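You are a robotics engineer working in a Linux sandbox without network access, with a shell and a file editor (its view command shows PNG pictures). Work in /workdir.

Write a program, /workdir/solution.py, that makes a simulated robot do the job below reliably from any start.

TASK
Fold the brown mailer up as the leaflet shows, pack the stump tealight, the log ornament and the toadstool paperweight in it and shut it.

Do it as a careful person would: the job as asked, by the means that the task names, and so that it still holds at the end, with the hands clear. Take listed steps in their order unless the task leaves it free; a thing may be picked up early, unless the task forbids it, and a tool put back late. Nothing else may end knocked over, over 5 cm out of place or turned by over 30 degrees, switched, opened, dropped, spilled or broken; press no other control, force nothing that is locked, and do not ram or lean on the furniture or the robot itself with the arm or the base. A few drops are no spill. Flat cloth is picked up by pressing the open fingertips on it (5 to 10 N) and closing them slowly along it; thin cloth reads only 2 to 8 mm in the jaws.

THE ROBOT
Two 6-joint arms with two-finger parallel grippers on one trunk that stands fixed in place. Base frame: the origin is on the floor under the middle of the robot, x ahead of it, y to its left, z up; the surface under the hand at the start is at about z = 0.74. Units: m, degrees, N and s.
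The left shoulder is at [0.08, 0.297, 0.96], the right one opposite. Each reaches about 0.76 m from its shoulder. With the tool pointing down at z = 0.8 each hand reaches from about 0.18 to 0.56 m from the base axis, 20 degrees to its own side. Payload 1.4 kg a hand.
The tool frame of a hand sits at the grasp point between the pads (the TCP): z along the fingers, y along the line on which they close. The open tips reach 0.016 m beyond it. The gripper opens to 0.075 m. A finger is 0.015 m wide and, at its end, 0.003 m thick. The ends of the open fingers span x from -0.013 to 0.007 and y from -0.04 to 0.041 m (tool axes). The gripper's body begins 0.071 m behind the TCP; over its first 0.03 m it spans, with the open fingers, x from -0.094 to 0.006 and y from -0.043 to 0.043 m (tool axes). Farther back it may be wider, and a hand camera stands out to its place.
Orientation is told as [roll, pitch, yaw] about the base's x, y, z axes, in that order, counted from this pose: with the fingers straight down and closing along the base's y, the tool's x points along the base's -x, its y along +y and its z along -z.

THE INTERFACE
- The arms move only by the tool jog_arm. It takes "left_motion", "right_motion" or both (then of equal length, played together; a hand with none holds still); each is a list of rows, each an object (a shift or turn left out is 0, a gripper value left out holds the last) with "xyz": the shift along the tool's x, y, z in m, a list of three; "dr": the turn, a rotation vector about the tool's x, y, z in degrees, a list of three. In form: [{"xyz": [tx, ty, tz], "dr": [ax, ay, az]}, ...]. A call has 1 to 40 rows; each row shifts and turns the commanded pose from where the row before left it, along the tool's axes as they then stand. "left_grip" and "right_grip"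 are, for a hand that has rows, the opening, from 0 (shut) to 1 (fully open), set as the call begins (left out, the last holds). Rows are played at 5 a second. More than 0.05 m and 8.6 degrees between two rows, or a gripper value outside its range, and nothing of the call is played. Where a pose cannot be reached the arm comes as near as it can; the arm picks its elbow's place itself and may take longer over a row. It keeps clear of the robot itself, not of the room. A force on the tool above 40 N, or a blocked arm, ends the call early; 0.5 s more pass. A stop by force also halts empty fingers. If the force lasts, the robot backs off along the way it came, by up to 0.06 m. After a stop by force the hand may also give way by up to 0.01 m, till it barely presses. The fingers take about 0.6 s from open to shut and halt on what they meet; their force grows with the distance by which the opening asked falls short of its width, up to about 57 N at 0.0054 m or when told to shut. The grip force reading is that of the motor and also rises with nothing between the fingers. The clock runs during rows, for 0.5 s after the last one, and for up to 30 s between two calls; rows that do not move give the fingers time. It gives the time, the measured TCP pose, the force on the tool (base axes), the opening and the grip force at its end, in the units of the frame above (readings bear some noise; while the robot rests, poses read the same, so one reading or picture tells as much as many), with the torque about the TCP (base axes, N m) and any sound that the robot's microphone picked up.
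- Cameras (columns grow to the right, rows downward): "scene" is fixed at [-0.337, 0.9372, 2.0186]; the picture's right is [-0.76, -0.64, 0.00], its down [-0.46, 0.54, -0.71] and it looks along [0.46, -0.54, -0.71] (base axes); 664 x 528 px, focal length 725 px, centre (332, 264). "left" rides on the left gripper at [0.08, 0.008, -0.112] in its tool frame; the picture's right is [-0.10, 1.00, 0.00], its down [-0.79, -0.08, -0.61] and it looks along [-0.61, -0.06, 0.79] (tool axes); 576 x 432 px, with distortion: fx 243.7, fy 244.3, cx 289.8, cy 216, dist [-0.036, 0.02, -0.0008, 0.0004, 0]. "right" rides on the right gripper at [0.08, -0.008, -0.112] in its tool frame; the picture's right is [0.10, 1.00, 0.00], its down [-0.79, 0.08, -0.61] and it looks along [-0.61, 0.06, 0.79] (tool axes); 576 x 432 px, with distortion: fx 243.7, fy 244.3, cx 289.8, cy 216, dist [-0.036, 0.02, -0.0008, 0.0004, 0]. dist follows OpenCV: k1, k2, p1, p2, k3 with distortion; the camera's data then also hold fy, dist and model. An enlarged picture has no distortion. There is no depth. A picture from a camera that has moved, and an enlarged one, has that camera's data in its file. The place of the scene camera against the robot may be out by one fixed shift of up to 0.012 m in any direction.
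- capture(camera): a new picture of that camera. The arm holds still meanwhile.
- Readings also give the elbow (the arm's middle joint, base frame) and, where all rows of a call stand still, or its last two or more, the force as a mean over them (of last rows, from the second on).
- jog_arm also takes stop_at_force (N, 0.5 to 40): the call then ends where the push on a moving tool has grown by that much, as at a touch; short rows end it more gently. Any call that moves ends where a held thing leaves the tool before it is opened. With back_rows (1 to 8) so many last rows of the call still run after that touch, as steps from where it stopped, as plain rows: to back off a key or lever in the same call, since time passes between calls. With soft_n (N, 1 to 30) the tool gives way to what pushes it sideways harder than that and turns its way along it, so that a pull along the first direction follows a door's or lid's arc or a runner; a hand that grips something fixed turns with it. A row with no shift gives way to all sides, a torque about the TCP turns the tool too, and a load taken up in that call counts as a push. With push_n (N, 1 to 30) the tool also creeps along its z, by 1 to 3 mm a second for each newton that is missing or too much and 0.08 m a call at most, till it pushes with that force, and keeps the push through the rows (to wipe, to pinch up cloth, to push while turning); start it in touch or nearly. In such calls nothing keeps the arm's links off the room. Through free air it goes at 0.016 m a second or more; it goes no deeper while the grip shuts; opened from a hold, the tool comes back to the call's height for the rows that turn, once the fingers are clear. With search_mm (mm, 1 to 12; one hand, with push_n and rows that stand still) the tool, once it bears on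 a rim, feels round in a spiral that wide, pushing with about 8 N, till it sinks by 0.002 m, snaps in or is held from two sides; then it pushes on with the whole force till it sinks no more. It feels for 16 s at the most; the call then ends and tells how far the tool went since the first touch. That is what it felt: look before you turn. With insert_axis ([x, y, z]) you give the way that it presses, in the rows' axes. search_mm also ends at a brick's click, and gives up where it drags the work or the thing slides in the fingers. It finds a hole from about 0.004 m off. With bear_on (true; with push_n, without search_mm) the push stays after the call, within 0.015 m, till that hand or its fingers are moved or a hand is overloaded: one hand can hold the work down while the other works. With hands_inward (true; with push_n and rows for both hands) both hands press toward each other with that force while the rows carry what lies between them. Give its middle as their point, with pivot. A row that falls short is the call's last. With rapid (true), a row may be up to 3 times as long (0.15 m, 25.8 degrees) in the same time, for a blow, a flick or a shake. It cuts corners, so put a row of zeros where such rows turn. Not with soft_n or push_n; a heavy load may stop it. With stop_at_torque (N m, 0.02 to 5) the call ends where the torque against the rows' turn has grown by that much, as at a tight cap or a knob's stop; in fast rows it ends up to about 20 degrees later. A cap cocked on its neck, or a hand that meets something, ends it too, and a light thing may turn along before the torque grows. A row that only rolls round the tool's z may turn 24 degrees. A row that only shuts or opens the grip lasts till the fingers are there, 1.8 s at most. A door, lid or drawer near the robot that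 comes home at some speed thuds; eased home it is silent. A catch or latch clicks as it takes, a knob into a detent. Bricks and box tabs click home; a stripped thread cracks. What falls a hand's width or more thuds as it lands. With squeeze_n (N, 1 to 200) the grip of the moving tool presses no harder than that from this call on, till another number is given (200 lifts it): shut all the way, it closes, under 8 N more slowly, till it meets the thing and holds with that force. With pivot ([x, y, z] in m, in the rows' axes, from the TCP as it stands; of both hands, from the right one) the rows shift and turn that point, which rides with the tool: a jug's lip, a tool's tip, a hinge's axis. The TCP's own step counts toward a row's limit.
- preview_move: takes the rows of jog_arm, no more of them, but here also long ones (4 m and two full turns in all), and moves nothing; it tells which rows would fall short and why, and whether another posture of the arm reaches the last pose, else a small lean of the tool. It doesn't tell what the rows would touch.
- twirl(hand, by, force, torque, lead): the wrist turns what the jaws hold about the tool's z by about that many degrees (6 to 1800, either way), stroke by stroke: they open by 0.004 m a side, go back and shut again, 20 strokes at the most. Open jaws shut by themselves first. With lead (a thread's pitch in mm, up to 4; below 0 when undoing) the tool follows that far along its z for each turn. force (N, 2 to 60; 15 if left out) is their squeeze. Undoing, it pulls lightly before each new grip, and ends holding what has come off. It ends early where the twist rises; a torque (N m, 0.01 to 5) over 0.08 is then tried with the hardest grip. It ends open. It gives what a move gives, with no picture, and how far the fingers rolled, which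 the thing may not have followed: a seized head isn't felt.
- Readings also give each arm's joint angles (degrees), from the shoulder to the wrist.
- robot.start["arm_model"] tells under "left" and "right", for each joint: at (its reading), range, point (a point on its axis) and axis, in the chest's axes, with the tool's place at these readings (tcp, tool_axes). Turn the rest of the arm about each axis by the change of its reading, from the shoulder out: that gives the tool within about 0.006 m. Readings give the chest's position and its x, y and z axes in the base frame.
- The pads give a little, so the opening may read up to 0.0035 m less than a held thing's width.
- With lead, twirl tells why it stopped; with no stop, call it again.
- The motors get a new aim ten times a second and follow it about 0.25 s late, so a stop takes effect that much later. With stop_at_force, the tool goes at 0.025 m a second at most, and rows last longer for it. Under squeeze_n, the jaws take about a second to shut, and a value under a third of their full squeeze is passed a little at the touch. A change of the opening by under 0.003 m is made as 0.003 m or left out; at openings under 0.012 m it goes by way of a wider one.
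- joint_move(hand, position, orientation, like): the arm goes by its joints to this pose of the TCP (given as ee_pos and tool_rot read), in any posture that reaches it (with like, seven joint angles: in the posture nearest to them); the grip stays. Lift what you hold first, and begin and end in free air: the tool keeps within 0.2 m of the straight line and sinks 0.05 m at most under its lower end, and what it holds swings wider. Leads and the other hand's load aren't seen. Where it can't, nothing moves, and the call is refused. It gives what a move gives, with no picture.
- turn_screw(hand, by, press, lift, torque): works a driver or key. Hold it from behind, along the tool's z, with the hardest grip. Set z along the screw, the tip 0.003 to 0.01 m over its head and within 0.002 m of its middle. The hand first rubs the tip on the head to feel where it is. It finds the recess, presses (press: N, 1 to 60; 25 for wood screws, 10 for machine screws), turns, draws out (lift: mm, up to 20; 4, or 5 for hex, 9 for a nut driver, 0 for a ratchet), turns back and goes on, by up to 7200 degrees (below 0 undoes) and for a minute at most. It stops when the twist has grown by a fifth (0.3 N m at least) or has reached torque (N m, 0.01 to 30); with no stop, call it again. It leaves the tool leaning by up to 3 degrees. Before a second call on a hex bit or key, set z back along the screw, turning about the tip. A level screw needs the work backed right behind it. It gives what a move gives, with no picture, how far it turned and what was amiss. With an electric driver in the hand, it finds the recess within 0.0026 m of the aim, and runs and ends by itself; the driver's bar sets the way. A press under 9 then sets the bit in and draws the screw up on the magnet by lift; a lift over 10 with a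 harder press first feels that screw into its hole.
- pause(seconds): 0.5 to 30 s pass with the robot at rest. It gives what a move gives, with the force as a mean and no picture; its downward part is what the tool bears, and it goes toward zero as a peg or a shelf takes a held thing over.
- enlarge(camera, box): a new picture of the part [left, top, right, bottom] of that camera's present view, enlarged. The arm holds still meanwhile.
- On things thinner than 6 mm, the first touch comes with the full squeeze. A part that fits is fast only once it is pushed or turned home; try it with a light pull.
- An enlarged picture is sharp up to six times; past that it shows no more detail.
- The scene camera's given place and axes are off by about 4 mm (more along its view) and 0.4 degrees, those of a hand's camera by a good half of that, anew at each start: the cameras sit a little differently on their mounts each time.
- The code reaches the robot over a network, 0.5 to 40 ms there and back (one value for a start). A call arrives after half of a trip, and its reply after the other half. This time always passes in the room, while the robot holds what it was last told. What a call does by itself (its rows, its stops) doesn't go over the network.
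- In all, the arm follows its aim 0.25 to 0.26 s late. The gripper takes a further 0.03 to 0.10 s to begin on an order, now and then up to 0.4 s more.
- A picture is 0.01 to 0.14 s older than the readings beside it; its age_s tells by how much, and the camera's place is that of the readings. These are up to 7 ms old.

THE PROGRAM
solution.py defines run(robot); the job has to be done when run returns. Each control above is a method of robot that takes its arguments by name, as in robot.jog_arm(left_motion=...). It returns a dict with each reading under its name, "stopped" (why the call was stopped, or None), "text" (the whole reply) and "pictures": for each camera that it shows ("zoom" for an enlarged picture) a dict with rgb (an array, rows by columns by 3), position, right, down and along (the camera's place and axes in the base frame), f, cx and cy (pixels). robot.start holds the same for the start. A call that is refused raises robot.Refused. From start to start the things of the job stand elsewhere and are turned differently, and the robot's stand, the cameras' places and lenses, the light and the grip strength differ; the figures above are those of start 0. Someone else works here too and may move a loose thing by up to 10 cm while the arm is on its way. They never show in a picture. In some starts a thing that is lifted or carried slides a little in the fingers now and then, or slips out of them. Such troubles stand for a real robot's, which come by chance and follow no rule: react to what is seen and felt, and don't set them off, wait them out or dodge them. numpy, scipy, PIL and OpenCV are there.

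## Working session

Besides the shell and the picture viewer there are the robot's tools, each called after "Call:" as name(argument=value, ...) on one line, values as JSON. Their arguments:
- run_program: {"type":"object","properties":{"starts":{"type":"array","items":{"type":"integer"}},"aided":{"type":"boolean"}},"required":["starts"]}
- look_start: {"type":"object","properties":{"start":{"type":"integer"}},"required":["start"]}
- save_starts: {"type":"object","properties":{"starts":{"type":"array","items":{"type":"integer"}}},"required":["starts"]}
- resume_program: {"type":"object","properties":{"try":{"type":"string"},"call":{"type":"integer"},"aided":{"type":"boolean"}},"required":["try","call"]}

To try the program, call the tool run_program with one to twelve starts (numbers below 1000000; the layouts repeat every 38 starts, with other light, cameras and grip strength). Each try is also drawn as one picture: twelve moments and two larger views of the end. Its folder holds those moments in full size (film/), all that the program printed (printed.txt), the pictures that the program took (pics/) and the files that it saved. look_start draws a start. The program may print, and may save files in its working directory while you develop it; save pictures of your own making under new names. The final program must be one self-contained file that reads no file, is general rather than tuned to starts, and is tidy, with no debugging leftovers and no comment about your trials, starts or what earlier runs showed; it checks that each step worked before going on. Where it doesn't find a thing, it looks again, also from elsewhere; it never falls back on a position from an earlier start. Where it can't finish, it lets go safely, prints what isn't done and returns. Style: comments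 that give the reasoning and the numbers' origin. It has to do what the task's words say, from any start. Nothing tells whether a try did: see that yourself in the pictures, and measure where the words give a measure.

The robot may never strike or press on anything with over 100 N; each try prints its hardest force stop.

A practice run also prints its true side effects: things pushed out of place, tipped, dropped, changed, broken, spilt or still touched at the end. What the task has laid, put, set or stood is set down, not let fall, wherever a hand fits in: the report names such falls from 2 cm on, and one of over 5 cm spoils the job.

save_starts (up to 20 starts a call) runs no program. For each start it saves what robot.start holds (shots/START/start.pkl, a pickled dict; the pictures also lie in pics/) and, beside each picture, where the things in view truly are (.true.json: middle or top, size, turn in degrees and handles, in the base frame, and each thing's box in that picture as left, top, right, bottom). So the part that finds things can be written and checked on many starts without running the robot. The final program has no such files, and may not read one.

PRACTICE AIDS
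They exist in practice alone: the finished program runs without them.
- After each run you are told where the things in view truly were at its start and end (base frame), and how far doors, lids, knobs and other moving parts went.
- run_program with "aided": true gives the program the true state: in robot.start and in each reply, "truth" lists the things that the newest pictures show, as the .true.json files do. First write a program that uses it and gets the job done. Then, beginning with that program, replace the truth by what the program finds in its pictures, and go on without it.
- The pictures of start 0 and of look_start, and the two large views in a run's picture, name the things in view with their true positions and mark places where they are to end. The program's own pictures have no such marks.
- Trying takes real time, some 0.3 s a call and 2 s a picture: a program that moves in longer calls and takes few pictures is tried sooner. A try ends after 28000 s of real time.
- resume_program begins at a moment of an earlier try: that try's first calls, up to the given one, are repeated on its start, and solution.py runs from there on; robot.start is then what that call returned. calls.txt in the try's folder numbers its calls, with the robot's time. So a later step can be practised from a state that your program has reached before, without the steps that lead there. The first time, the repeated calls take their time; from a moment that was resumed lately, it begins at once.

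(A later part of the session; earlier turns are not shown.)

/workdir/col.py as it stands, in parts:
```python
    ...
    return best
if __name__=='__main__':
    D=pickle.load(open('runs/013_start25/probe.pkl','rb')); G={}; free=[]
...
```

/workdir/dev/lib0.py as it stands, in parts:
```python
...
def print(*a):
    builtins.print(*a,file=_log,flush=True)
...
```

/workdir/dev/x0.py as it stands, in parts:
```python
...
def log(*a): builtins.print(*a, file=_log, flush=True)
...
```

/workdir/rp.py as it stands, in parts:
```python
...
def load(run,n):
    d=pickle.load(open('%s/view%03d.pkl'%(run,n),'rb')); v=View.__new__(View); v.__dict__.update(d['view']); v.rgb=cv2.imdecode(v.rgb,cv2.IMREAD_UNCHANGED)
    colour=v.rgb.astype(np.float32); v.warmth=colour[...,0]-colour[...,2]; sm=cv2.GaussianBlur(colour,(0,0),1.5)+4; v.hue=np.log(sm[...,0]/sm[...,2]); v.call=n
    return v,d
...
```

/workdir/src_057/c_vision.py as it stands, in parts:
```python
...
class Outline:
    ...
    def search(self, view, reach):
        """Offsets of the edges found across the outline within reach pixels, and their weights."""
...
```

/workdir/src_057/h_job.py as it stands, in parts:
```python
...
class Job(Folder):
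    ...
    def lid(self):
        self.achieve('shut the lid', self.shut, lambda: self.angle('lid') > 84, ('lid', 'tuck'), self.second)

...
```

View /workdir/v/a.png

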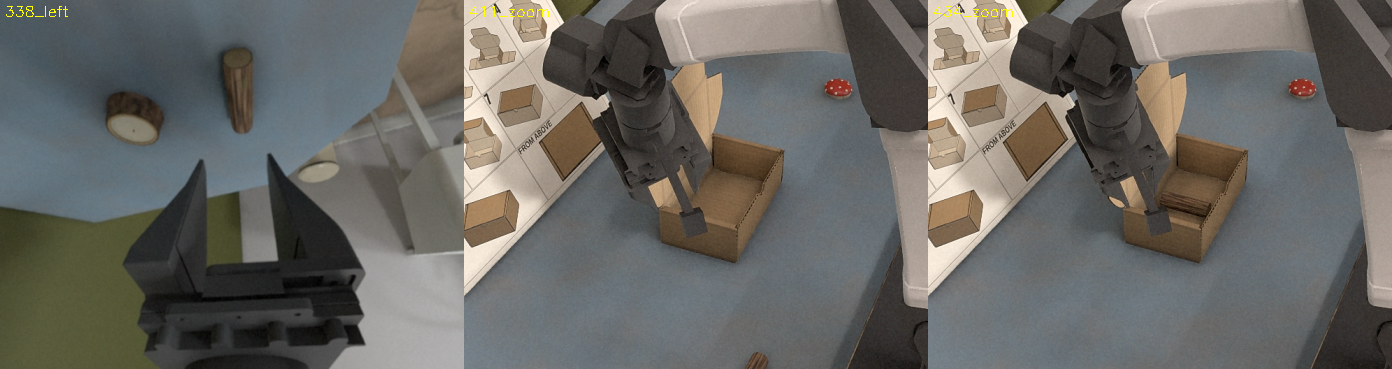

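```bash
cd /workdir; cat > vm.py <<'E'
# usage: vm.py cols scale RUN_startS:call ...   montage of saved views
import sys,pickle,cv2,numpy as np
def vm(items,cols,scale,out='v/a.png'):
    t=[]
    for it in items:
        r,n=it.split(':'); d=pickle.load(open('runs/%s/view%03d.pkl'%(r,int(n)),'rb'))
        im=cv2.imdecode(d['view']['rgb'],1)[...,::-1]; im=(255*np.clip(im/255.*1.2,0,1)**0.8).astype(np.uint8)
        im=cv2.resize(im,(int(664*scale),int(528*scale)),interpolation=cv2.INTER_AREA); cv2.putText(im,it,(4,16),0,.5,(0,255,255),1); t.append(im)
    while len(t)%cols: t.append(t[0]*0)
    cv2.imwrite(out,np.vstack([np.hstack(t[k:k+cols]) for k in range(0,len(t),cols)]))
if __name__=='__main__': vm(sys.argv[3:],int(sys.argv[1]),float(sys.argv[2]))
E
python3 vm.py 3 .7 057_start22:312 057_start22:338 057_start22:362 057_start29:294 057_start8:387 057_start10:310 2>&1 | tail -3; ls runs/057_start22/view3[0-6]*
```

```text
runs/057_start22/view312.pkl
runs/057_start22/view315.pkl
runs/057_start22/view316.pkl
runs/057_start22/view317.pkl
runs/057_start22/view319.pkl
runs/057_start22/view338.pkl
runs/057_start22/view341.pkl
runs/057_start22/view342.pkl
runs/057_start22/view343.pkl
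runs/057_start22/view345.pkl
runs/057_start22/view362.pkl
runs/057_start22/view365.pkl
runs/057_start22/view366.pkl
runs/057_start22/view367.pkl
```

View /workdir/v/a.png

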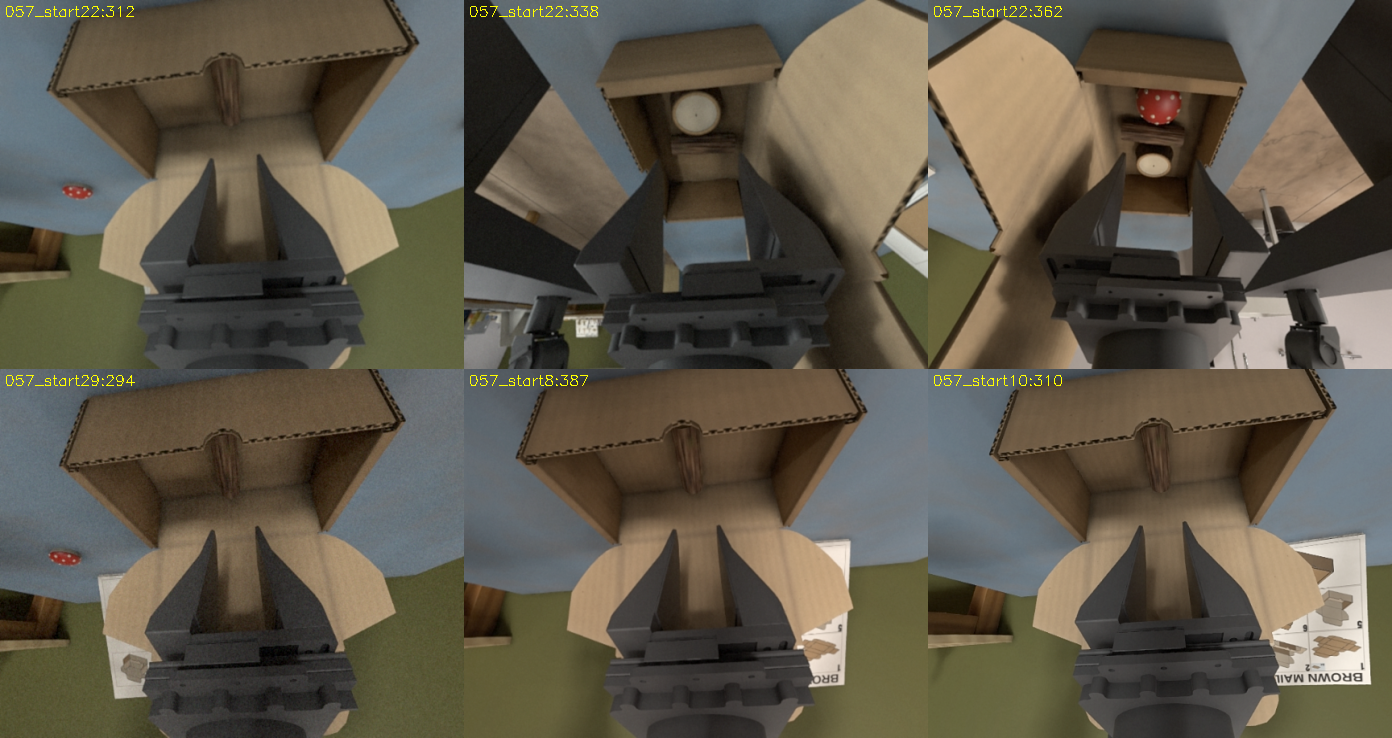

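```bash
cd /workdir; grep -E "slide_blank|^!!|SEE|PLAN|PARK" runs/057_start20/log.txt | cut -c1-200 | sed -E 's/^ +[0-9]+s //' | head -48; echo; for s in 8 7; do grep -m1 -B5 -A2 "^!! #.*40" runs/057_start$s/log.txt | cut -c1-220| sed -E 's/^ +[0-9]+s //'; done
```

```text
PLAN [390. -35.   0.] [420.   0. -90.] foot [905. 905. 725. 700. 700. 700. 720.] table y -589.8529411764706 620.0 {'t': ('(398,-277,0)', 'r', '(406,-281,750,74,0)'), 'l': ('(484,318,100)', 'l', '(492,
SEE 45  0.79 0.72 0.64 card97 (396,92,-84) moved (0,0,0)  | err 
PARK log ornament (483,317,100)
SEE 63  0.77 0.73 0.63 card98 (395,92,-84) moved (0,0,0)  | err 
PARK toadstool paperweight (398,-277,0)
SEE 81  0.79 0.72 0.65 card99 (395,92,-84) moved (0,0,0)  | err 
slide_blank:84 L (240,0,17)>(245,0,21) F(-4,2,0) w0.0 R (0,188,17)>(0,190,17) F(1,0,-1) w0.0 |  (405,87,-84,0)
slide_blank:85 L (240,0,5)>(244,-1,11) F(1,0,-1) w0.0 R (0,188,5)>(1,188,7) F(1,-1,-1) w0.0 |  (405,87,-84,0)
slide_blank:86 L (221,9,-24)>(242,0,6) F(2,-1,-5) w0.0 R (-12,195,-8)>(-1,190,4) F(-1,-1,-3) w0.0 |  (405,87,-84,0)
!! #87 jog_arm 21 stopped in row 12 (right hand): the force on the tool passed its limit at 40 N (the readings are from after the stop); the commanded pose is now the measured one
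slide_blank:89 L (150,108,10)>(149,107,9) F(1,1,-1) w0.0 R (120,204,4)>(120,203,4) F(0,0,-1) w0.0 |  (343,69,-56,0)
!! WITHDRAW ['bring:1914', 'slide_blank:1423', 'move:2046', 'move:844']
SEE 99  0.53 0.56 0.51 card99 (335,74,-56) moved (-60,-18,27)  | err 
SEE 103  0.54 0.53 0.49 card98 (335,74,-56) moved (0,0,0)  | err 
slide_blank:106 L (240,0,17)>(241,-2,22) F(1,-1,-2) w0.0 R (0,188,17)>(2,188,19) F(3,1,0) w0.0 |  (344,69,-56,0)
slide_blank:107 L (240,0,5)>(240,-1,9) F(0,0,0) w0.0 R (0,188,5)>(2,188,8) F(0,-1,-1) w0.0 |  (344,69,-56,0)
slide_blank:108 L (228,13,-13)>(238,0,5) F(2,-2,-6) w0.0 R (-14,188,-9)>(-1,189,4) F(1,-1,-6) w0.0 |  (344,69,-56,0)
!! #109 jog_arm 12 stopped in row 8 (right hand): the force on the tool passed its limit at 40 N (the readings are from after the stop); the commanded pose is now the measured one
slide_blank:111 L (205,51,8)>(205,51,8) F(0,0,0) w0.0 R (86,229,5)>(87,229,5) F(0,0,1) w0.0 |  (335,35,-37,0)
!! WITHDRAW ['bring:1914', 'slide_blank:1423', 'move:2046', 'move:844']
SEE 121  0.46 0.50 0.47 card99 (326,41,-37) moved (-9,-33,19)  | err 
SEE 125  0.43 0.51 0.47 card99 (326,40,-37) moved (0,-1,0)  | err 
slide_blank:128 L (0,240,17)>(0,240,19) F(0,0,0) w0.0 R (188,0,17)>(189,-3,20) F(0,0,-2) w0.0 |  (335,36,-37,0)
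slide_blank:129 L (0,240,5)>(0,239,7) F(1,1,-1) w0.0 R (188,0,5)>(189,-3,8) F(0,0,-1) w0.0 |  (335,36,-37,0)
slide_blank:130 L (-11,236,-7)>(-1,240,5) F(-2,-2,-3) w0.0 R (182,16,-12)>(188,1,4) F(0,1,-3) w0.0 |  (335,36,-37,0)
slide_blank:131 L (-65,157,-7)>(-44,172,5) F(-2,-1,-3) w0.0 R (242,-81,-15)>(248,-83,3) F(0,-5,-5) w0.0 |  (331,-15,-21,0)
slide_blank:132 L (-47,170,93)>(-50,167,90) F(-1,-1,1) w0.0 R (247,-91,93)>(249,-90,88) F(-3,4,2) w0.0 |  (331,-15,-20,0)
SEE 134  0.39 0.49 0.46 card99 (322,-10,-20) moved (-68,25,-20)  | err 
SEE 138  0.36 0.44 0.44 card99 (322,-10,-20) moved (0,0,0)  | err 
slide_blank:141 L (0,240,17)>(0,239,21) F(0,1,-2) w0.0 R (188,0,17)>(190,1,20) F(-1,1,-1) w0.0 |  (331,-15,-20,0)
slide_blank:142 L (0,240,5)>(-2,238,8) F(1,1,-1) w0.0 R (188,0,5)>(189,1,8) F(0,0,0) w0.0 |  (331,-15,-20,0)
slide_blank:143 L (-10,241,-4)>(-4,239,5) F(0,-1,-3) w0.0 R (177,14,-14)>(189,3,4) F(0,0,-4) w0.0 |  (331,-15,-21,0)
slide_blank:144 L (-29,217,-6)>(-8,227,5) F(-1,-2,-4) w0.0 R (242,-57,-15)>(249,-58,3) F(2,-4,-5) w0.0 |  (348,-28,-15,0)
slide_blank:145 L (-11,225,93)>(-12,224,92) F(-2,-1,2) w0.0 R (249,-65,93)>(248,-63,87) F(-1,0,2) w0.0 |  (348,-28,-15,0)
SEE 147  0.39 0.48 0.46 card99 (339,-24,-14) moved (-51,11,-14)  | err 
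SEE 151  0.38 0.45 0.45 card99 (339,-23,-14) moved (0,1,0)  | err 
slide_blank:154 L (0,240,17)>(-1,240,19) F(0,0,-1) w0.0 R (60,85,17)>(64,84,16) F(1,-1,-2) w0.0 |  (348,-28,-15,0)
slide_blank:155 L (0,240,5)>(-1,240,7) F(0,1,-1) w0.0 R (60,85,5)>(63,84,5) F(1,-1,0) w0.0 |  (348,-28,-15,0)
slide_blank:156 L (-10,242,-4)>(-2,239,5) F(0,0,-3) w0.0 R (52,95,-5)>(62,85,4) F(-2,0,-1) w0.0 |  (348,-28,-14,0)
slide_blank:157 L (-27,227,-7)>(-4,234,5) F(0,-3,-4) w0.0 R (137,72,-5)>(128,69,4) F(3,-1,-3) w0.0 |  (365,-34,-10,0)
slide_blank:158 L (-7,233,93)>(-7,234,90) F(-1,0,1) w0.0 R (131,67,93)>(131,66,88) F(1,0,1) w0.0 |  (366,-34,-10,0)
SEE 160  0.40 0.47 0.47 card99 (357,-29,-10) moved (-33,6,-10)  | err 
SEE 164  0.41 0.47 0.46 card99 (357,-29,-10) moved (0,0,0)  | err 
slide_blank:167 L (0,240,17)>(2,238,20) F(-2,-1,1) w0.0 R (60,85,17)>(60,84,22) F(0,-1,0) w0.0 |  (366,-34,-10,0)
slide_blank:168 L (0,240,5)>(0,239,8) F(3,1,-3) w0.0 R (60,85,5)>(61,84,8) F(0,0,-1) w0.0 |  (366,-34,-10,0)
slide_blank:169 L (-10,243,-4)>(-2,239,5) F(1,0,-4) w0.0 R (51,94,-6)>(59,87,3) F(2,0,-4) w0.0 |  (366,-34,-10,0)
slide_blank:170 L (-28,232,-8)>(-4,236,5) F(-2,-2,-6) w0.0 R (111,81,-5)>(104,77,4) F(1,0,-2) w0.0 |  (376,-35,-7,0)
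slide_blank:171 L (-6,236,93)>(-8,237,93) F(-1,-1,1) w0.0 R (107,75,93)>(106,73,90) F(1,0,1) w0.0 |  (376,-35,-7,0)

stand_by:57 L (-2,221,200)>(-2,222,199) F(-1,0,0) w0.0 R (-48,216,200)>(-49,218,198) F(0,0,2) w72.6 |  (365,35,-84,0)
SEE 58  0.87 0.75 0.68 card96 (365,36,-84) moved (0,0,0)  | err 
slide_blank:61 L (240,0,17)>(242,-1,22) F(-1,0,-2) w0.0 R (0,188,17)>(3,187,19) F(-1,0,-1) w0.0 |  (365,35,-84,0)
slide_blank:62 L (240,0,5)>(241,-1,10) F(0,0,-1) w0.0 R (0,188,5)>(2,187,7) F(0,-1,0) w0.0 |  (365,35,-84,0)
slide_blank:63 L (221,11,-23)>(238,0,5) F(1,0,-4) w0.0 R (-11,193,-5)>(-2,189,3) F(0,-1,-3) w0.0 |  (365,35,-84,0)
!! #64 jog_arm 21 stopped in row 13 (right hand): the force on the tool passed its limit at 40 N (the readings are from after the stop); the commanded pose is now the measured one
slide_blank:66 L (184,134,17)>(184,134,17) F(0,0,0) w0.0 R (137,176,4)>(137,176,4) F(0,-1,0) w0.0 |  (338,36,-51,0)
!! WITHDRAW ['bring:1914', 'slide_blank:1423', 'move:2046', 'move:844']
stand_by:56 L (3,140,200)>(2,141,201) F(-1,0,0) w0.0 R (213,246,200)>(214,250,195) F(0,0,0) w72.4 |  (275,159,-118,0)
SEE 57  0.56 0.70 0.61 card96 (270,159,-119) moved (0,1,0)  | err 
slide_blank:60 L (0,188,17)>(1,189,18) F(1,0,-1) w0.0 R (240,0,17)>(241,-4,19) F(1,-1,-1) w0.0 |  (275,159,-118,0)
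slide_blank:61 L (0,188,5)>(1,190,7) F(-2,-1,0) w0.0 R (240,0,5)>(240,-3,8) F(-2,2,0) w0.0 |  (275,159,-118,0)
slide_blank:62 L (-7,187,-2)>(0,190,4) F(0,1,-3) w0.0 R (234,18,-17)>(240,0,4) F(-1,1,-5) w0.0 |  (275,159,-118,0)
!! #63 jog_arm 24 stopped in row 24 (left hand): the force on the tool passed its limit at 40 N (the readings are from after the stop); the commanded pose is now the measured one
slide_blank:65 L (301,36,10)>(301,37,9) F(1,0,0) w0.0 R (261,259,6)>(262,259,6) F(-1,0,1) w0.0 |  (339,55,-165,0)
!! WITHDRAW ['bring:1914', 'slide_blank:1423', 'move:2046', 'move:844']
```

```bash
cd /workdir; X() { grep -m1 -B$3 -A$4 "$2" runs/$1/log.txt | cut -c1-250 | sed -E 's/^ +[0-9]+s //; s/(fe|be)[+-]:[0-9]+ //g; s/ \(the readings.*//; s/w[+-]:-?[0-9]+ //g'; echo; }; X 057_start3 '^!! #323' 8 3;  X 057_start15 '^!! #252' 8 3; X 057_start15 '^!! #333' 5 2;  X 057_start8 '^!! #311' 6 2; ./S 057 15
```

```text
roll_side:315 L (0,126,45)>(2,127,48) F(1,0,-1) w44.2 | F:90 o+:90 t+:81 i+:98 o-:50 t-:53 i-:35 (424,3,-90,0)
roll_side:316 L (-5,71,68)>(-1,82,62) F(1,-3,0) w44.2 | F:90 o+:90 t+:81 i+:98 o-:90 t-:52 i-:35 (424,3,-90,0)
roll_side:317 L (35,48,38)>(27,70,30) F(2,-3,-1) w43.7 | F:90 B:88 o+:90 t+:81 i+:98 o-:90 t-:85 i-:52 (426,2,-91,0)
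press_side:318 L (32,95,22)>(32,85,26) F(0,2,-1) w43.7 | F:90 B:88 o+:90 t+:81 i+:98 o-:88 t-:86 i-:65 (426,2,-91,0)
press_side:319 L (32,95,22)>(34,89,28) F(2,-2,-3) w10.1 | F:90 o+:90 t+:81 i+:98 o-:90 t-:68 i-:112 (427,1,-92,0)
press_side:320 L (-44,143,-63)>(30,92,17) F(10,-8,-27) w9.9 | F:90 o+:90 t+:81 i+:98 o-:90 t-:69 i-:111 (427,1,-92,0)
press_side:321 L (-44,143,-63)>(30,92,17) F(9,-6,-28) w9.9 | F:90 o+:90 t+:81 i+:98 o-:90 t-:69 i-:111 (427,1,-92,0)
press_side:322 L (-44,143,-63)>(30,92,17) F(9,-6,-28) w9.9 | F:90 o+:90 t+:81 i+:98 o-:90 t-:70 i-:110 (427,1,-92,0)
!! #323 jog_arm 4 stopped in row 1 (left hand): the force on the tool passed its limit at 40 N
press_side:324 L (40,86,27)>(39,87,26) F(1,0,0) w20.3 | F:90 o+:90 t+:81 i+:98 o-:89 t-:71 i-:98 (429,1,-91,0)
!! WITHDRAW ['lock_side:1716', 'press_side:1700', 'move:2046', 'move:844']
withdraw:326 L (39,87,26)>(39,87,26) F(0,0,0) w36.1 | F:90 o+:90 t+:81 i+:98 o-:88 t-:70 i-:90 (429,1,-91,0)

roll_side:244 R (0,126,45)>(2,130,50) F(-1,-1,0) w43.7 | F:89 o+:50 t+:54 i+:19 o-:43 t-:7 (431,-2,-91,0)
roll_side:245 R (-5,71,68)>(-4,80,63) F(-1,-3,2) w43.7 | F:89 o+:90 t+:50 i+:18 o-:43 t-:7 (431,-2,-91,0)
roll_side:246 R (35,47,38)>(26,68,32) F(2,-2,-1) w44.0 | F:89 B:84 o+:90 t+:88 i+:45 o-:43 (433,0,-89,0)
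press_side:247 R (32,95,22)>(33,80,29) F(1,1,0) w43.7 | F:89 B:84 o+:90 t+:90 i+:55 o-:43 (433,0,-90,0)
press_side:248 R (32,95,22)>(35,87,30) F(2,-1,-3) w10.4 | F:89 B:84 o+:90 t+:69 i+:111 o-:43 (433,1,-89,0)
press_side:249 R (-44,144,-64)>(30,89,18) F(9,-5,-26) w10.4 | F:89 B:84 o+:90 t+:69 i+:111 o-:43 (434,1,-89,0)
press_side:250 R (-44,144,-64)>(30,89,18) F(10,-4,-28) w10.4 | F:89 B:84 o+:90 t+:70 i+:110 o-:43 (434,1,-89,0)
press_side:251 R (-44,144,-64)>(30,89,18) F(10,-4,-28) w10.4 | F:89 B:84 o+:90 t+:70 i+:110 o-:43 (434,1,-89,0)
!! #252 jog_arm 4 stopped in row 1 (right hand): the force on the tool passed its limit at 40 N
press_side:253 R (36,87,24)>(36,87,24) F(0,0,0) w19.6 | F:89 B:84 o+:89 t+:71 i+:100 o-:43 (435,-2,-90,1)
!! WITHDRAW ['lock_side:1716', 'press_side:1700', 'move:2046', 'move:844']
withdraw:255 R (36,87,24)>(36,86,25) F(0,1,0) w35.5 | F:89 B:84 o+:88 t+:70 i+:91 o-:43 (435,-2,-90,1)

press_side:328 L (32,95,22)>(32,83,25) F(-1,3,1) w43.7 | F:90 B:88 o+:90 t+:82 i+:98 o-:89 t-:98 i-:52 (446,0,-90,0)
press_side:329 L (32,95,22)>(34,88,26) F(2,-2,-2) w10.7 | F:89 o+:90 t+:82 i+:98 o-:90 t-:69 i-:111 (447,-1,-91,0)
press_side:330 L (-47,143,-66)>(30,91,15) F(9,-6,-27) w10.0 | F:89 o+:90 t+:82 i+:98 o-:90 t-:69 i-:111 (447,-1,-91,0)
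press_side:331 L (-47,143,-66)>(30,91,15) F(9,-5,-27) w10.0 | F:89 o+:90 t+:82 i+:98 o-:90 t-:70 i-:110 (447,-1,-91,0)
press_side:332 L (-47,143,-66)>(30,91,15) F(9,-5,-27) w10.0 | F:89 o+:90 t+:82 i+:98 o-:90 t-:70 i-:110 (447,-1,-91,0)
!! #333 jog_arm 4 stopped in row 1 (left hand): the force on the tool passed its limit at 40 N
press_side:334 L (38,87,25)>(37,87,25) F(0,0,1) w17.4 | F:90 o+:90 t+:82 i+:98 o-:90 t-:72 i-:100 (449,0,-91,0)
!! WITHDRAW ['lock_side:1716', 'press_side:1700', 'move:2046', 'move:844']

press_side:306 R (32,95,22)>(31,83,26) F(0,2,-1) w43.7 | F:90 B:84 o+:90 t+:93 i+:54 o-:42 (425,-1,-88,0)
press_side:307 R (32,95,22)>(33,90,27) F(2,-2,-3) w10.5 | F:90 B:85 o+:90 t+:68 i+:112 o-:42 (426,0,-88,0)
press_side:308 R (-45,143,-64)>(28,90,15) F(10,-6,-31) w10.8 | F:90 B:85 o+:90 t+:70 i+:110 o-:42 (426,0,-88,0)
!! #309 jog_arm 4 heard: click, click
press_side:309 R (-45,143,-64)>(28,90,11) F(6,-3,-26) w12.4 | F:90 B:85 o+:90 t+:82 i+:98 o-:42 (426,0,-88,0)
press_side:310 R (21,101,2)>(34,92,20) F(4,-2,-7) w12.4 | F:90 B:85 o+:90 t+:82 i+:98 o-:42 (426,0,-88,0)
!! #311 jog_arm 2 right hand out of reach, approached as far as the arm can: row 1 (row 1: the arm can't take that pose from this posture; short by 0.0 m and 6.0 degrees)
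press_side:312 R (35,90,22)>(35,90,22) F(-1,0,-1) w30.5 | F:90 B:88 o+:90 t+:82 i+:97 o-:42 (426,0,-88,0)
!! WITHDRAW ['lock_side:1716', 'press_side:1702', 'move:2046', 'move:844']

057_start15 [set_up#0] park:toa see#70:c97(23,22,20) [walls#94] [all_ears#161] [outer_walls#193] [inner_walls#229] #252:stopped in row 1 (right hand): force on tool passed its limit at 40 N  WD(lock_side,press_side) RETRY(inner 1#265) RETRY(inner 2#289) CC #333:stopped in row 1 (left hand): force on tool passed its limit at 40 N  WD(lock_side,press_side) RETRY(inner 1#346) RETRY(inner 2#370) #383:heard: click, click | stopped in row 1 (left hand): force on tool passed its limit at 40 N  WD(lock_side,press_side) [contents#396] pack:log pack:stu leant#428 x7 WD(pack,set_down) !! SEARCH stump tealight WD(contents,put_in,handle) FAILED find the stump tealight
```

```bash
cd /workdir; python3 - <<'E'
import glob,re
for d in sorted(glob.glob('runs/057_start*')):
    out=[];cur=''
    for l in open(d+'/log.txt'):
        if 'heard' in l and 'click' in l: cur+='CC'
        if l.startswith('!! #') and '40 N' in l and cur: cur+='STOP'
        m=re.search(r'press_side:(\d+) (.) \S+>\((\S+)\) F\((\S+)\) w(\S+)(.*)',l)
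        if m:
            e='+' if m[2]=='R' else '-'
            t=re.search(r't\%s:(\d+)'%e,m[6]); F=list(map(int,m[4].split(',')))
            if not cur: cur=m[2]+m[1]+' '
            if F[2]<-12: cur+='[%d w%s t%s z%s]'%(-F[2],m[5],t[1],m[3].split(',')[2])
        elif cur and not l.startswith('!!'): out.append(cur); cur=''
    print(d[9:]); print('\n'.join('   '+o for o in out))
E
```

```text
start10
   R233 [27 w10.3 t69 z15]CC[23 w11.5 t84 z13]
   L261 [30 w10.4 t69 z20]CC[25 w11.3 t87 z17]
start15
   R247 [26 w10.4 t69 z18][28 w10.4 t70 z18][28 w10.4 t70 z18]STOP
   R273 [26 w9.6 t64 z13][26 w9.6 t64 z13][26 w9.6 t64 z13][26 w19.6 t70 z12]
   R300 [29 w9.6 t66 z13]CC[25 w11.1 t82 z12]
   L328 [27 w10.0 t69 z15][27 w10.0 t70 z15][27 w10.0 t70 z15]STOP
   L354 [26 w10.0 t67 z14][26 w10.0 t67 z14][26 w10.0 t67 z14][25 w20.4 t70 z15]
   L378 [28 w10.4 t68 z15][27 w10.4 t68 z14][27 w10.4 t68 z14]CCSTOP
start20

start22
   R256 [33 w10.5 t69 z19]CC[27 w11.5 t81 z14]
   L284 [31 w10.9 t68 z17]CC[29 w12.3 t81 z16]
start26
   R240 [33 w10.5 t67 z13]CC[26 w12.4 t83 z10]
   L268 [31 w10.2 t69 z19]CC[26 w10.9 t83 z15]
start29
   R235 [28 w10.3 t68 z18]CC[25 w11.0 t81 z16]
   L263 [27 w10.5 t72 z14]CC[25 w12.0 t84 z12]
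start3
   R290 [28 w10.4 t70 z16]CC[26 w12.0 t81 z13]
   L318 [27 w9.9 t69 z17][28 w9.9 t69 z17][28 w9.9 t70 z17]STOP
   L344 [30 w10.1 t69 z12]CC[28 w11.7 t90 z10]
start5
   R303 [30 w11.1 t70 z18]CC[25 w12.0 t82 z15]
   L331 [30 w9.9 t69 z16]CC[27 w10.5 t88 z13]
start7
   R266 [29 w10.6 t70 z18]CC[24 w12.0 t83 z13]
   L294 [28 w9.6 t73 z14][27 w9.6 t74 z14][27 w9.6 t74 z13]CC[25 w19.6 t95 z14]
start8
   R306 [31 w10.8 t70 z15]CC[26 w12.4 t82 z11]
   L339 [28 w10.5 t70 z19]CC[25 w11.1 t83 z16]
```

```bash
cd /workdir; grep -A26 -m1 "press_side:27[0-9]" runs/057_start15/log.txt | head -11 | cut -c1-200 | sed -E 's/^ +[0-9]+s //; s/(fe|be)[+-]:[0-9]+ //g'; grep "press_side:3[01][0-9]" runs/057_start15/log.txt | cut -c1-200 | sed -E 's/^ +[0-9]+s //; s/(fe|be)[+-]:[0-9]+ //g'
```

```text
press_side:273 R (32,95,22)>(31,86,25) F(1,0,-2) w45.1 | F:89 B:81 o+:88 t+:62 i+:92 o-:43 (440,1,-89,0)
press_side:274 R (32,95,22)>(32,87,26) F(2,-2,-3) w10.4 | F:89 o+:90 t+:64 i+:116 o-:43 t-:7 (441,1,-89,0)
press_side:275 R (-46,144,-66)>(27,89,13) F(11,-4,-26) w9.6 | F:89 B:82 o+:90 t+:64 i+:116 o-:43 (441,1,-89,0)
press_side:276 R (-46,144,-66)>(27,89,13) F(10,-4,-26) w9.6 | F:89 B:82 o+:90 t+:64 i+:116 o-:43 (441,1,-89,0)
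press_side:277 R (-46,144,-66)>(27,89,13) F(10,-4,-26) w9.6 | F:89 B:82 o+:90 t+:64 i+:116 o-:43 (441,1,-89,0)
press_side:278 R (-46,144,-66)>(27,89,12) F(6,1,-26) w19.6 | F:89 B:82 o+:90 t+:70 i+:108 o-:43 (441,1,-89,0)
press_side:279 R (21,101,1)>(32,89,18) F(5,0,-6) w19.6 | F:89 o+:90 t+:70 i+:109 o-:43 t-:7 (441,1,-89,0)
press_side:280 R (21,101,1)>(32,89,19) F(2,1,-3) w29.2 | F:89 o+:90 t+:70 i+:109 o-:43 t-:7 (441,1,-89,0)
press_side:281 R (21,101,1)>(32,89,18) F(1,1,-4) w29.6 | F:89 o+:90 t+:70 i+:108 o-:43 t-:7 (441,1,-89,0)
press_side:282 R (-40,190,140)>(-40,188,140) F(-1,1,0) w29.6 | F:89 B:82 t+:70 i+:108 o-:43 t-:7 i-:24 (441,1,-89,0)
front_clamped:283 L (-54,45,27)>(-52,45,28) F(2,-1,0) w2.2 | F:89 B:82 t+:70 i+:108 o-:43 t-:7 i-:24 (439,0,-90,0)
press_side:300 R (32,95,22)>(31,87,26) F(0,0,0) w44.0 | F:89 B:84 o+:88 t+:62 i+:94 o-:43 (441,1,-89,0)
press_side:301 R (32,95,22)>(33,89,25) F(1,-2,-2) w10.4 | F:89 B:84 o+:90 t+:66 i+:114 o-:43 (442,2,-88,0)
press_side:302 R (-47,144,-68)>(28,90,13) F(10,-4,-29) w9.6 | F:89 B:84 o+:90 t+:66 i+:114 o-:43 (442,2,-88,0)
press_side:303 R (-47,144,-68)>(31,89,12) F(7,-3,-25) w11.1 | F:89 B:84 o+:90 t+:82 i+:98 o-:43 (442,2,-88,0)
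press_side:304 R (21,101,1)>(35,89,19) F(6,-4,-6) w11.5 | F:89 B:84 o+:90 t+:82 i+:98 o-:43 (442,2,-88,0)
press_side:305 R (21,101,1)>(36,88,18) F(2,0,-4) w30.3 | F:89 B:87 o+:90 t+:82 i+:98 o-:43 (442,2,-88,0)
press_side:306 R (-40,190,140)>(-40,191,142) F(3,-1,1) w30.3 | F:89 B:88 o-:43 t-:7 i-:24 (442,2,-88,0)
```

```bash
cd /workdir; ./G 057_start22 'MARK wings' 24 | grep -v -E "front_clamped|clamped|stand_by"; echo; ./G 057_start5 'MARK wings' 60 | grep -v -E "clamped|stand_by" | grep -B13 -m1 "TRY fold the wings in 1"; grep -B2 -A2 '^!! #405' runs/057_start10/log.txt | cut -c1-230 | sed -E 's/(fe|be|o|t|i)[+-]:-?[0-9]+ ?//g'; grep "MARGIN" runs/057_start3/log.txt | head -3
```

```text
MARK wings 367 560s
TRY fold the wings in 0 367
wing:372 R (112,116,101)>(113,117,100) F(-5,-2,1) w57.7 (418,-2,-89,0)
wing:373 R (70,111,98)>(76,116,98) F(3,1,0) w57.7 w+:10 (418,-2,-89,1)
wing:374 R (70,111,98)>(81,115,103) F(2,1,0) w57.7 w+:4 (418,-2,-89,1)
wing:375 R (55,99,101)>(75,109,104) F(-6,-3,1) w57.7 w+:11 (418,-2,-89,1)
wing:376 R (55,99,101)>(70,109,103) F(-3,-3,-1) w57.7 w+:15 (418,-2,-89,1)
wing:377 R (49,83,104)>(71,99,106) F(-4,-4,0) w57.7 w+:16 (418,-2,-89,1)
wing:378 R (49,83,104)>(62,93,106) F(-5,-4,-2) w57.7 lid:5 w+:55 (418,-2,-89,1)
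wing:379 R (49,83,104)>(37,89,95) F(-1,-1,0) w57.7 w+:83 (418,-2,-89,0)
wing:380 R (55,66,106)>(34,67,97) F(-3,-2,1) w57.7 w+:107 (418,-2,-89,0)
wing:381 R (55,66,106)>(44,68,105) F(5,1,0) w58.1 lid:-8 w+:101 (418,-2,-89,0)
wing:382 R (55,66,106)>(49,69,106) F(5,0,-1) w58.1 lid:-8 w+:100 (418,-2,-89,0)
wing:383 R (66,56,108)>(57,60,108) F(2,-2,-2) w58.4 lid:-12 w+:106 (419,-1,-88,0)
wing:384 R (66,56,108)>(59,58,105) F(7,1,-4) w58.1 lid:-11 w+:112 (419,-1,-88,0)
wing:385 R (66,56,108)>(59,56,102) F(8,2,-3) w58.1 lid:-11 w+:113 (419,-1,-88,0)
wing:386 R (57,52,102)>(51,55,100) F(-3,-2,1) w58.1 lid:-8 w+:114 (419,-1,-88,0)
wing:387 R (57,52,102)>(44,54,97) F(3,0,0) w45.5 lid:-4 w+:118 (419,-1,-88,0)
wing:388 R (57,52,102)>(46,54,97) F(1,0,0) w57.7 lid:-5 w+:112 (419,-1,-88,0)
wing:389 R (-20,200,135)>(-16,202,136) F(-2,1,0) w57.4 lid:-3 w+:53 (419,-1,-88,0)

wing:423 R (51,84,104)>(71,97,105) F(-4,-3,0) w57.8 lid:5 w+:16 (420,11,-89,1)
wing:424 R (51,84,104)>(69,97,107) F(-9,-4,0) w57.5 lid:5 w+:21 (420,10,-89,1)
wing:425 R (51,84,104)>(65,97,106) F(-7,-6,-1) w57.5 lid:5 w+:34 (420,10,-89,1)
wing:426 R (57,67,106)>(33,59,100) F(2,0,0) w58.0 lid:-2 w+:68 (420,11,-89,0)
wing:427 R (57,67,106)>(52,71,106) F(3,0,0) w58.0 lid:-3 w+:43 (420,11,-89,0)
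wing:428 R (57,67,106)>(56,74,103) F(5,1,0) w58.1 lid:-3 w+:37 (420,11,-89,0)
wing:429 R (68,56,108)>(66,64,102) F(4,-1,-1) w58.1 lid:-4 w+:29 (421,11,-89,0)
wing:430 R (68,56,108)>(63,59,100) F(1,-1,0) w58.1 lid:-3 w+:31 (421,11,-89,0)
wing:431 R (59,52,102)>(58,54,98) F(-2,0,0) w58.0 lid:-2 w+:38 (421,11,-89,0)
wing:432 R (59,52,102)>(54,55,95) F(0,-1,0) w33.8 lid:3 w+:20 (421,11,-88,0)
wing:433 R (59,52,102)>(54,55,95) F(0,0,0) w57.8 w+:39 (421,11,-88,0)
wing:434 R (-20,200,135)>(-19,201,132) F(-2,-1,0) w57.8 w+:39 (421,11,-88,0)
SEE 439  0.79 0.40 0.57 card99 (425,7,-89) moved (0,1,1) w+=43/39 err 
TRY fold the wings in 1 441
  589s wing:403 L (64,56,108)>(60,60,103) F(-2,-2,0) w58.1 | F:90 B:89 lid:-2 w-:131 (436,5,-92,0)
  590s wing:404 L (56,52,102)>(50,55,97) F(5,0,0) w58.1 | F:90 B:89 lid:-2 w-:126 (436,5,-92,0)
!! #405 jog_arm 9 stopped in row 1 (left hand): the held thing left the tool; the commanded pose is now the measured one
  595s wing:406 L (53,55,100)>(53,55,100) F(0,-1,0) w5.9 | F:90 B:91 w-:172 (436,6,-92,0)
!! WITHDRAW ['act:2074', 'wing:1740', 'move:2046', 'move:844']
   MARGIN wing left -9 ['(1,81,18,97,-67,107)']
```

```bash
cd /workdir; python3 - <<'E'
import glob,re
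for d in sorted(glob.glob('runs/057_start*')):
    cur=[]
    for l in open(d+'/log.txt'):
        m=re.search(r' wing:(\d+) (.) (\S+)>\((\S+)\) F\((\S+)\) w(\S+)(.*)',l)
        if m:
            e='+' if m[2]=='R' else '-'
            w=re.search(r'w\%s:(-?\d+)'%e,m[7]); lid=re.search(r'lid:(-?\d+)',m[7])
            if not cur: cur=[d[9:],m[2]+m[1]]
            cur.append((w[1] if w else '0')+('/'+lid[1] if lid and abs(int(lid[1]))>4 else '')+('[w%s]'%m[6] if float(m[6])<50 else ''))
        elif cur and not l.startswith(('!!','   MAR')): print(*cur); cur=[]
E
./G 057_start22 'TRY fold the wings in 0 4[0-9][0-9]' 20 | grep -v -E "clamped|stand_by"
```

```text
start10 R368 0 10 7 14 18 32 73 80 107 109 126 131 172[w5.9] 134 95
start10 L394 0 13 9 21 31 71/5 112 112 128 131 126 172[w5.9]
start22 R372 0 10 4 11 15 16 55/5 83 107 101/-8 100/-8 106/-12 112/-11 113/-11 114/-8 118[w45.5] 112/-5 53
start22 R401 53 53 53 53 53 76 79 106 110 130 133 172[w5.9] 135 96
start22 L426 0 11 11 7 14 24 67 111 113 109 128 132 132 172[w6.3] 136 95
start26 R354 3 12 8 15 19 29 84 91 111 115 131 136 135 172[w6.2] 138 96
start26 L381 0 12 7 17 25 62 105 130 127 172[w5.6] 132 95
start29 R352 0 11 6 14 19 43/5 82 84 111 112 129 130 172[w5.7] 134 95
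start29 L378 0 12 7 17 24 64/5 112 132 132 129 129 172[w6.0] 133 95
start3 R492 0 12 9 17/5 25/5 60 102 127 129 128 172[w5.7] 133 95
start3 L516 0 10 6 15 21 53/6 84 85 114 115 111 129 133 133 172[w6.0] 136 95
start5 R418 0/-5 10 6 12 13 16/5 21/5 34/5 68 43 37 29 31 38 20[w33.8] 39 39
start5 R446 39 39 39 39 41 67 78 108 134 142 139 172[w6.1] 138 96
start5 L471 0 11 7 16 26 63 107 127 128 172[w5.7] 131 94
start7 R406 0 11 8 15/5 21/5 54/5 74 111 110 127 133 172[w6.2] 137 95
start7 L431 0 11 26/5 60/5 74 109 111 109 122 130 128 172[w6.0] 133 95
start8 R444 0 11 8 14 22 64/5 111 113 130 133 130 132 172[w6.2] 135 95
start8 L470 0 11 6 16 22 64 111 131 131 129 172[w6.2] 134 95
TRY fold the wings in 0 421
wing:426 L (111,116,101)>(109,116,94) F(0,0,0) w58.1 (421,-1,-87,0)
wing:427 L (68,111,98)>(80,114,96) F(-4,-2,0) w58.1 w-:11 (421,-1,-87,0)
wing:428 L (68,111,98)>(78,114,97) F(0,0,1) w58.1 w-:11 (421,-1,-87,1)
wing:429 L (68,111,98)>(81,115,102) F(1,0,1) w58.1 w-:7 (421,-1,-87,1)
wing:430 L (53,100,101)>(74,112,104) F(-6,-3,1) w58.1 w-:14 (421,-1,-87,1)
wing:431 L (53,100,101)>(68,110,104) F(-5,-3,0) w58.1 w-:24 (421,-1,-87,1)
wing:432 L (48,84,104)>(58,94,104) F(-4,-3,1) w58.1 w-:67 (421,-1,-87,1)
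wing:433 L (54,67,107)>(49,70,102) F(1,-2,-1) w58.1 lid:-2 w-:111 (421,-1,-87,0)
wing:434 L (54,67,107)>(52,71,106) F(2,-1,0) w58.1 lid:-2 w-:113 (421,-1,-87,0)
wing:435 L (54,67,107)>(54,74,103) F(1,0,-1) w58.1 lid:-2 w-:109 (421,-1,-87,0)
wing:436 L (66,56,108)>(64,65,104) F(0,-2,0) w58.1 lid:-4 w-:128 (421,-1,-87,0)
wing:437 L (66,56,108)>(60,60,101) F(-2,-2,0) w58.1 lid:-3 w-:132 (421,-1,-87,0)
wing:438 L (56,52,102)>(53,54,99) F(-2,0,2) w58.1 lid:-2 w-:132 (421,-1,-87,0)
wing:439 L (56,52,102)>(54,53,98) F(0,-1,0) w6.3 w-:172 (421,-1,-88,0)
wing:440 L (56,52,102)>(55,53,98) F(1,-1,0) w58.4 w-:136 (421,-1,-88,0)
wing:441 L (-20,200,135)>(-18,198,133) F(-2,-1,0) w58.4 (421,-1,-88,0)
```

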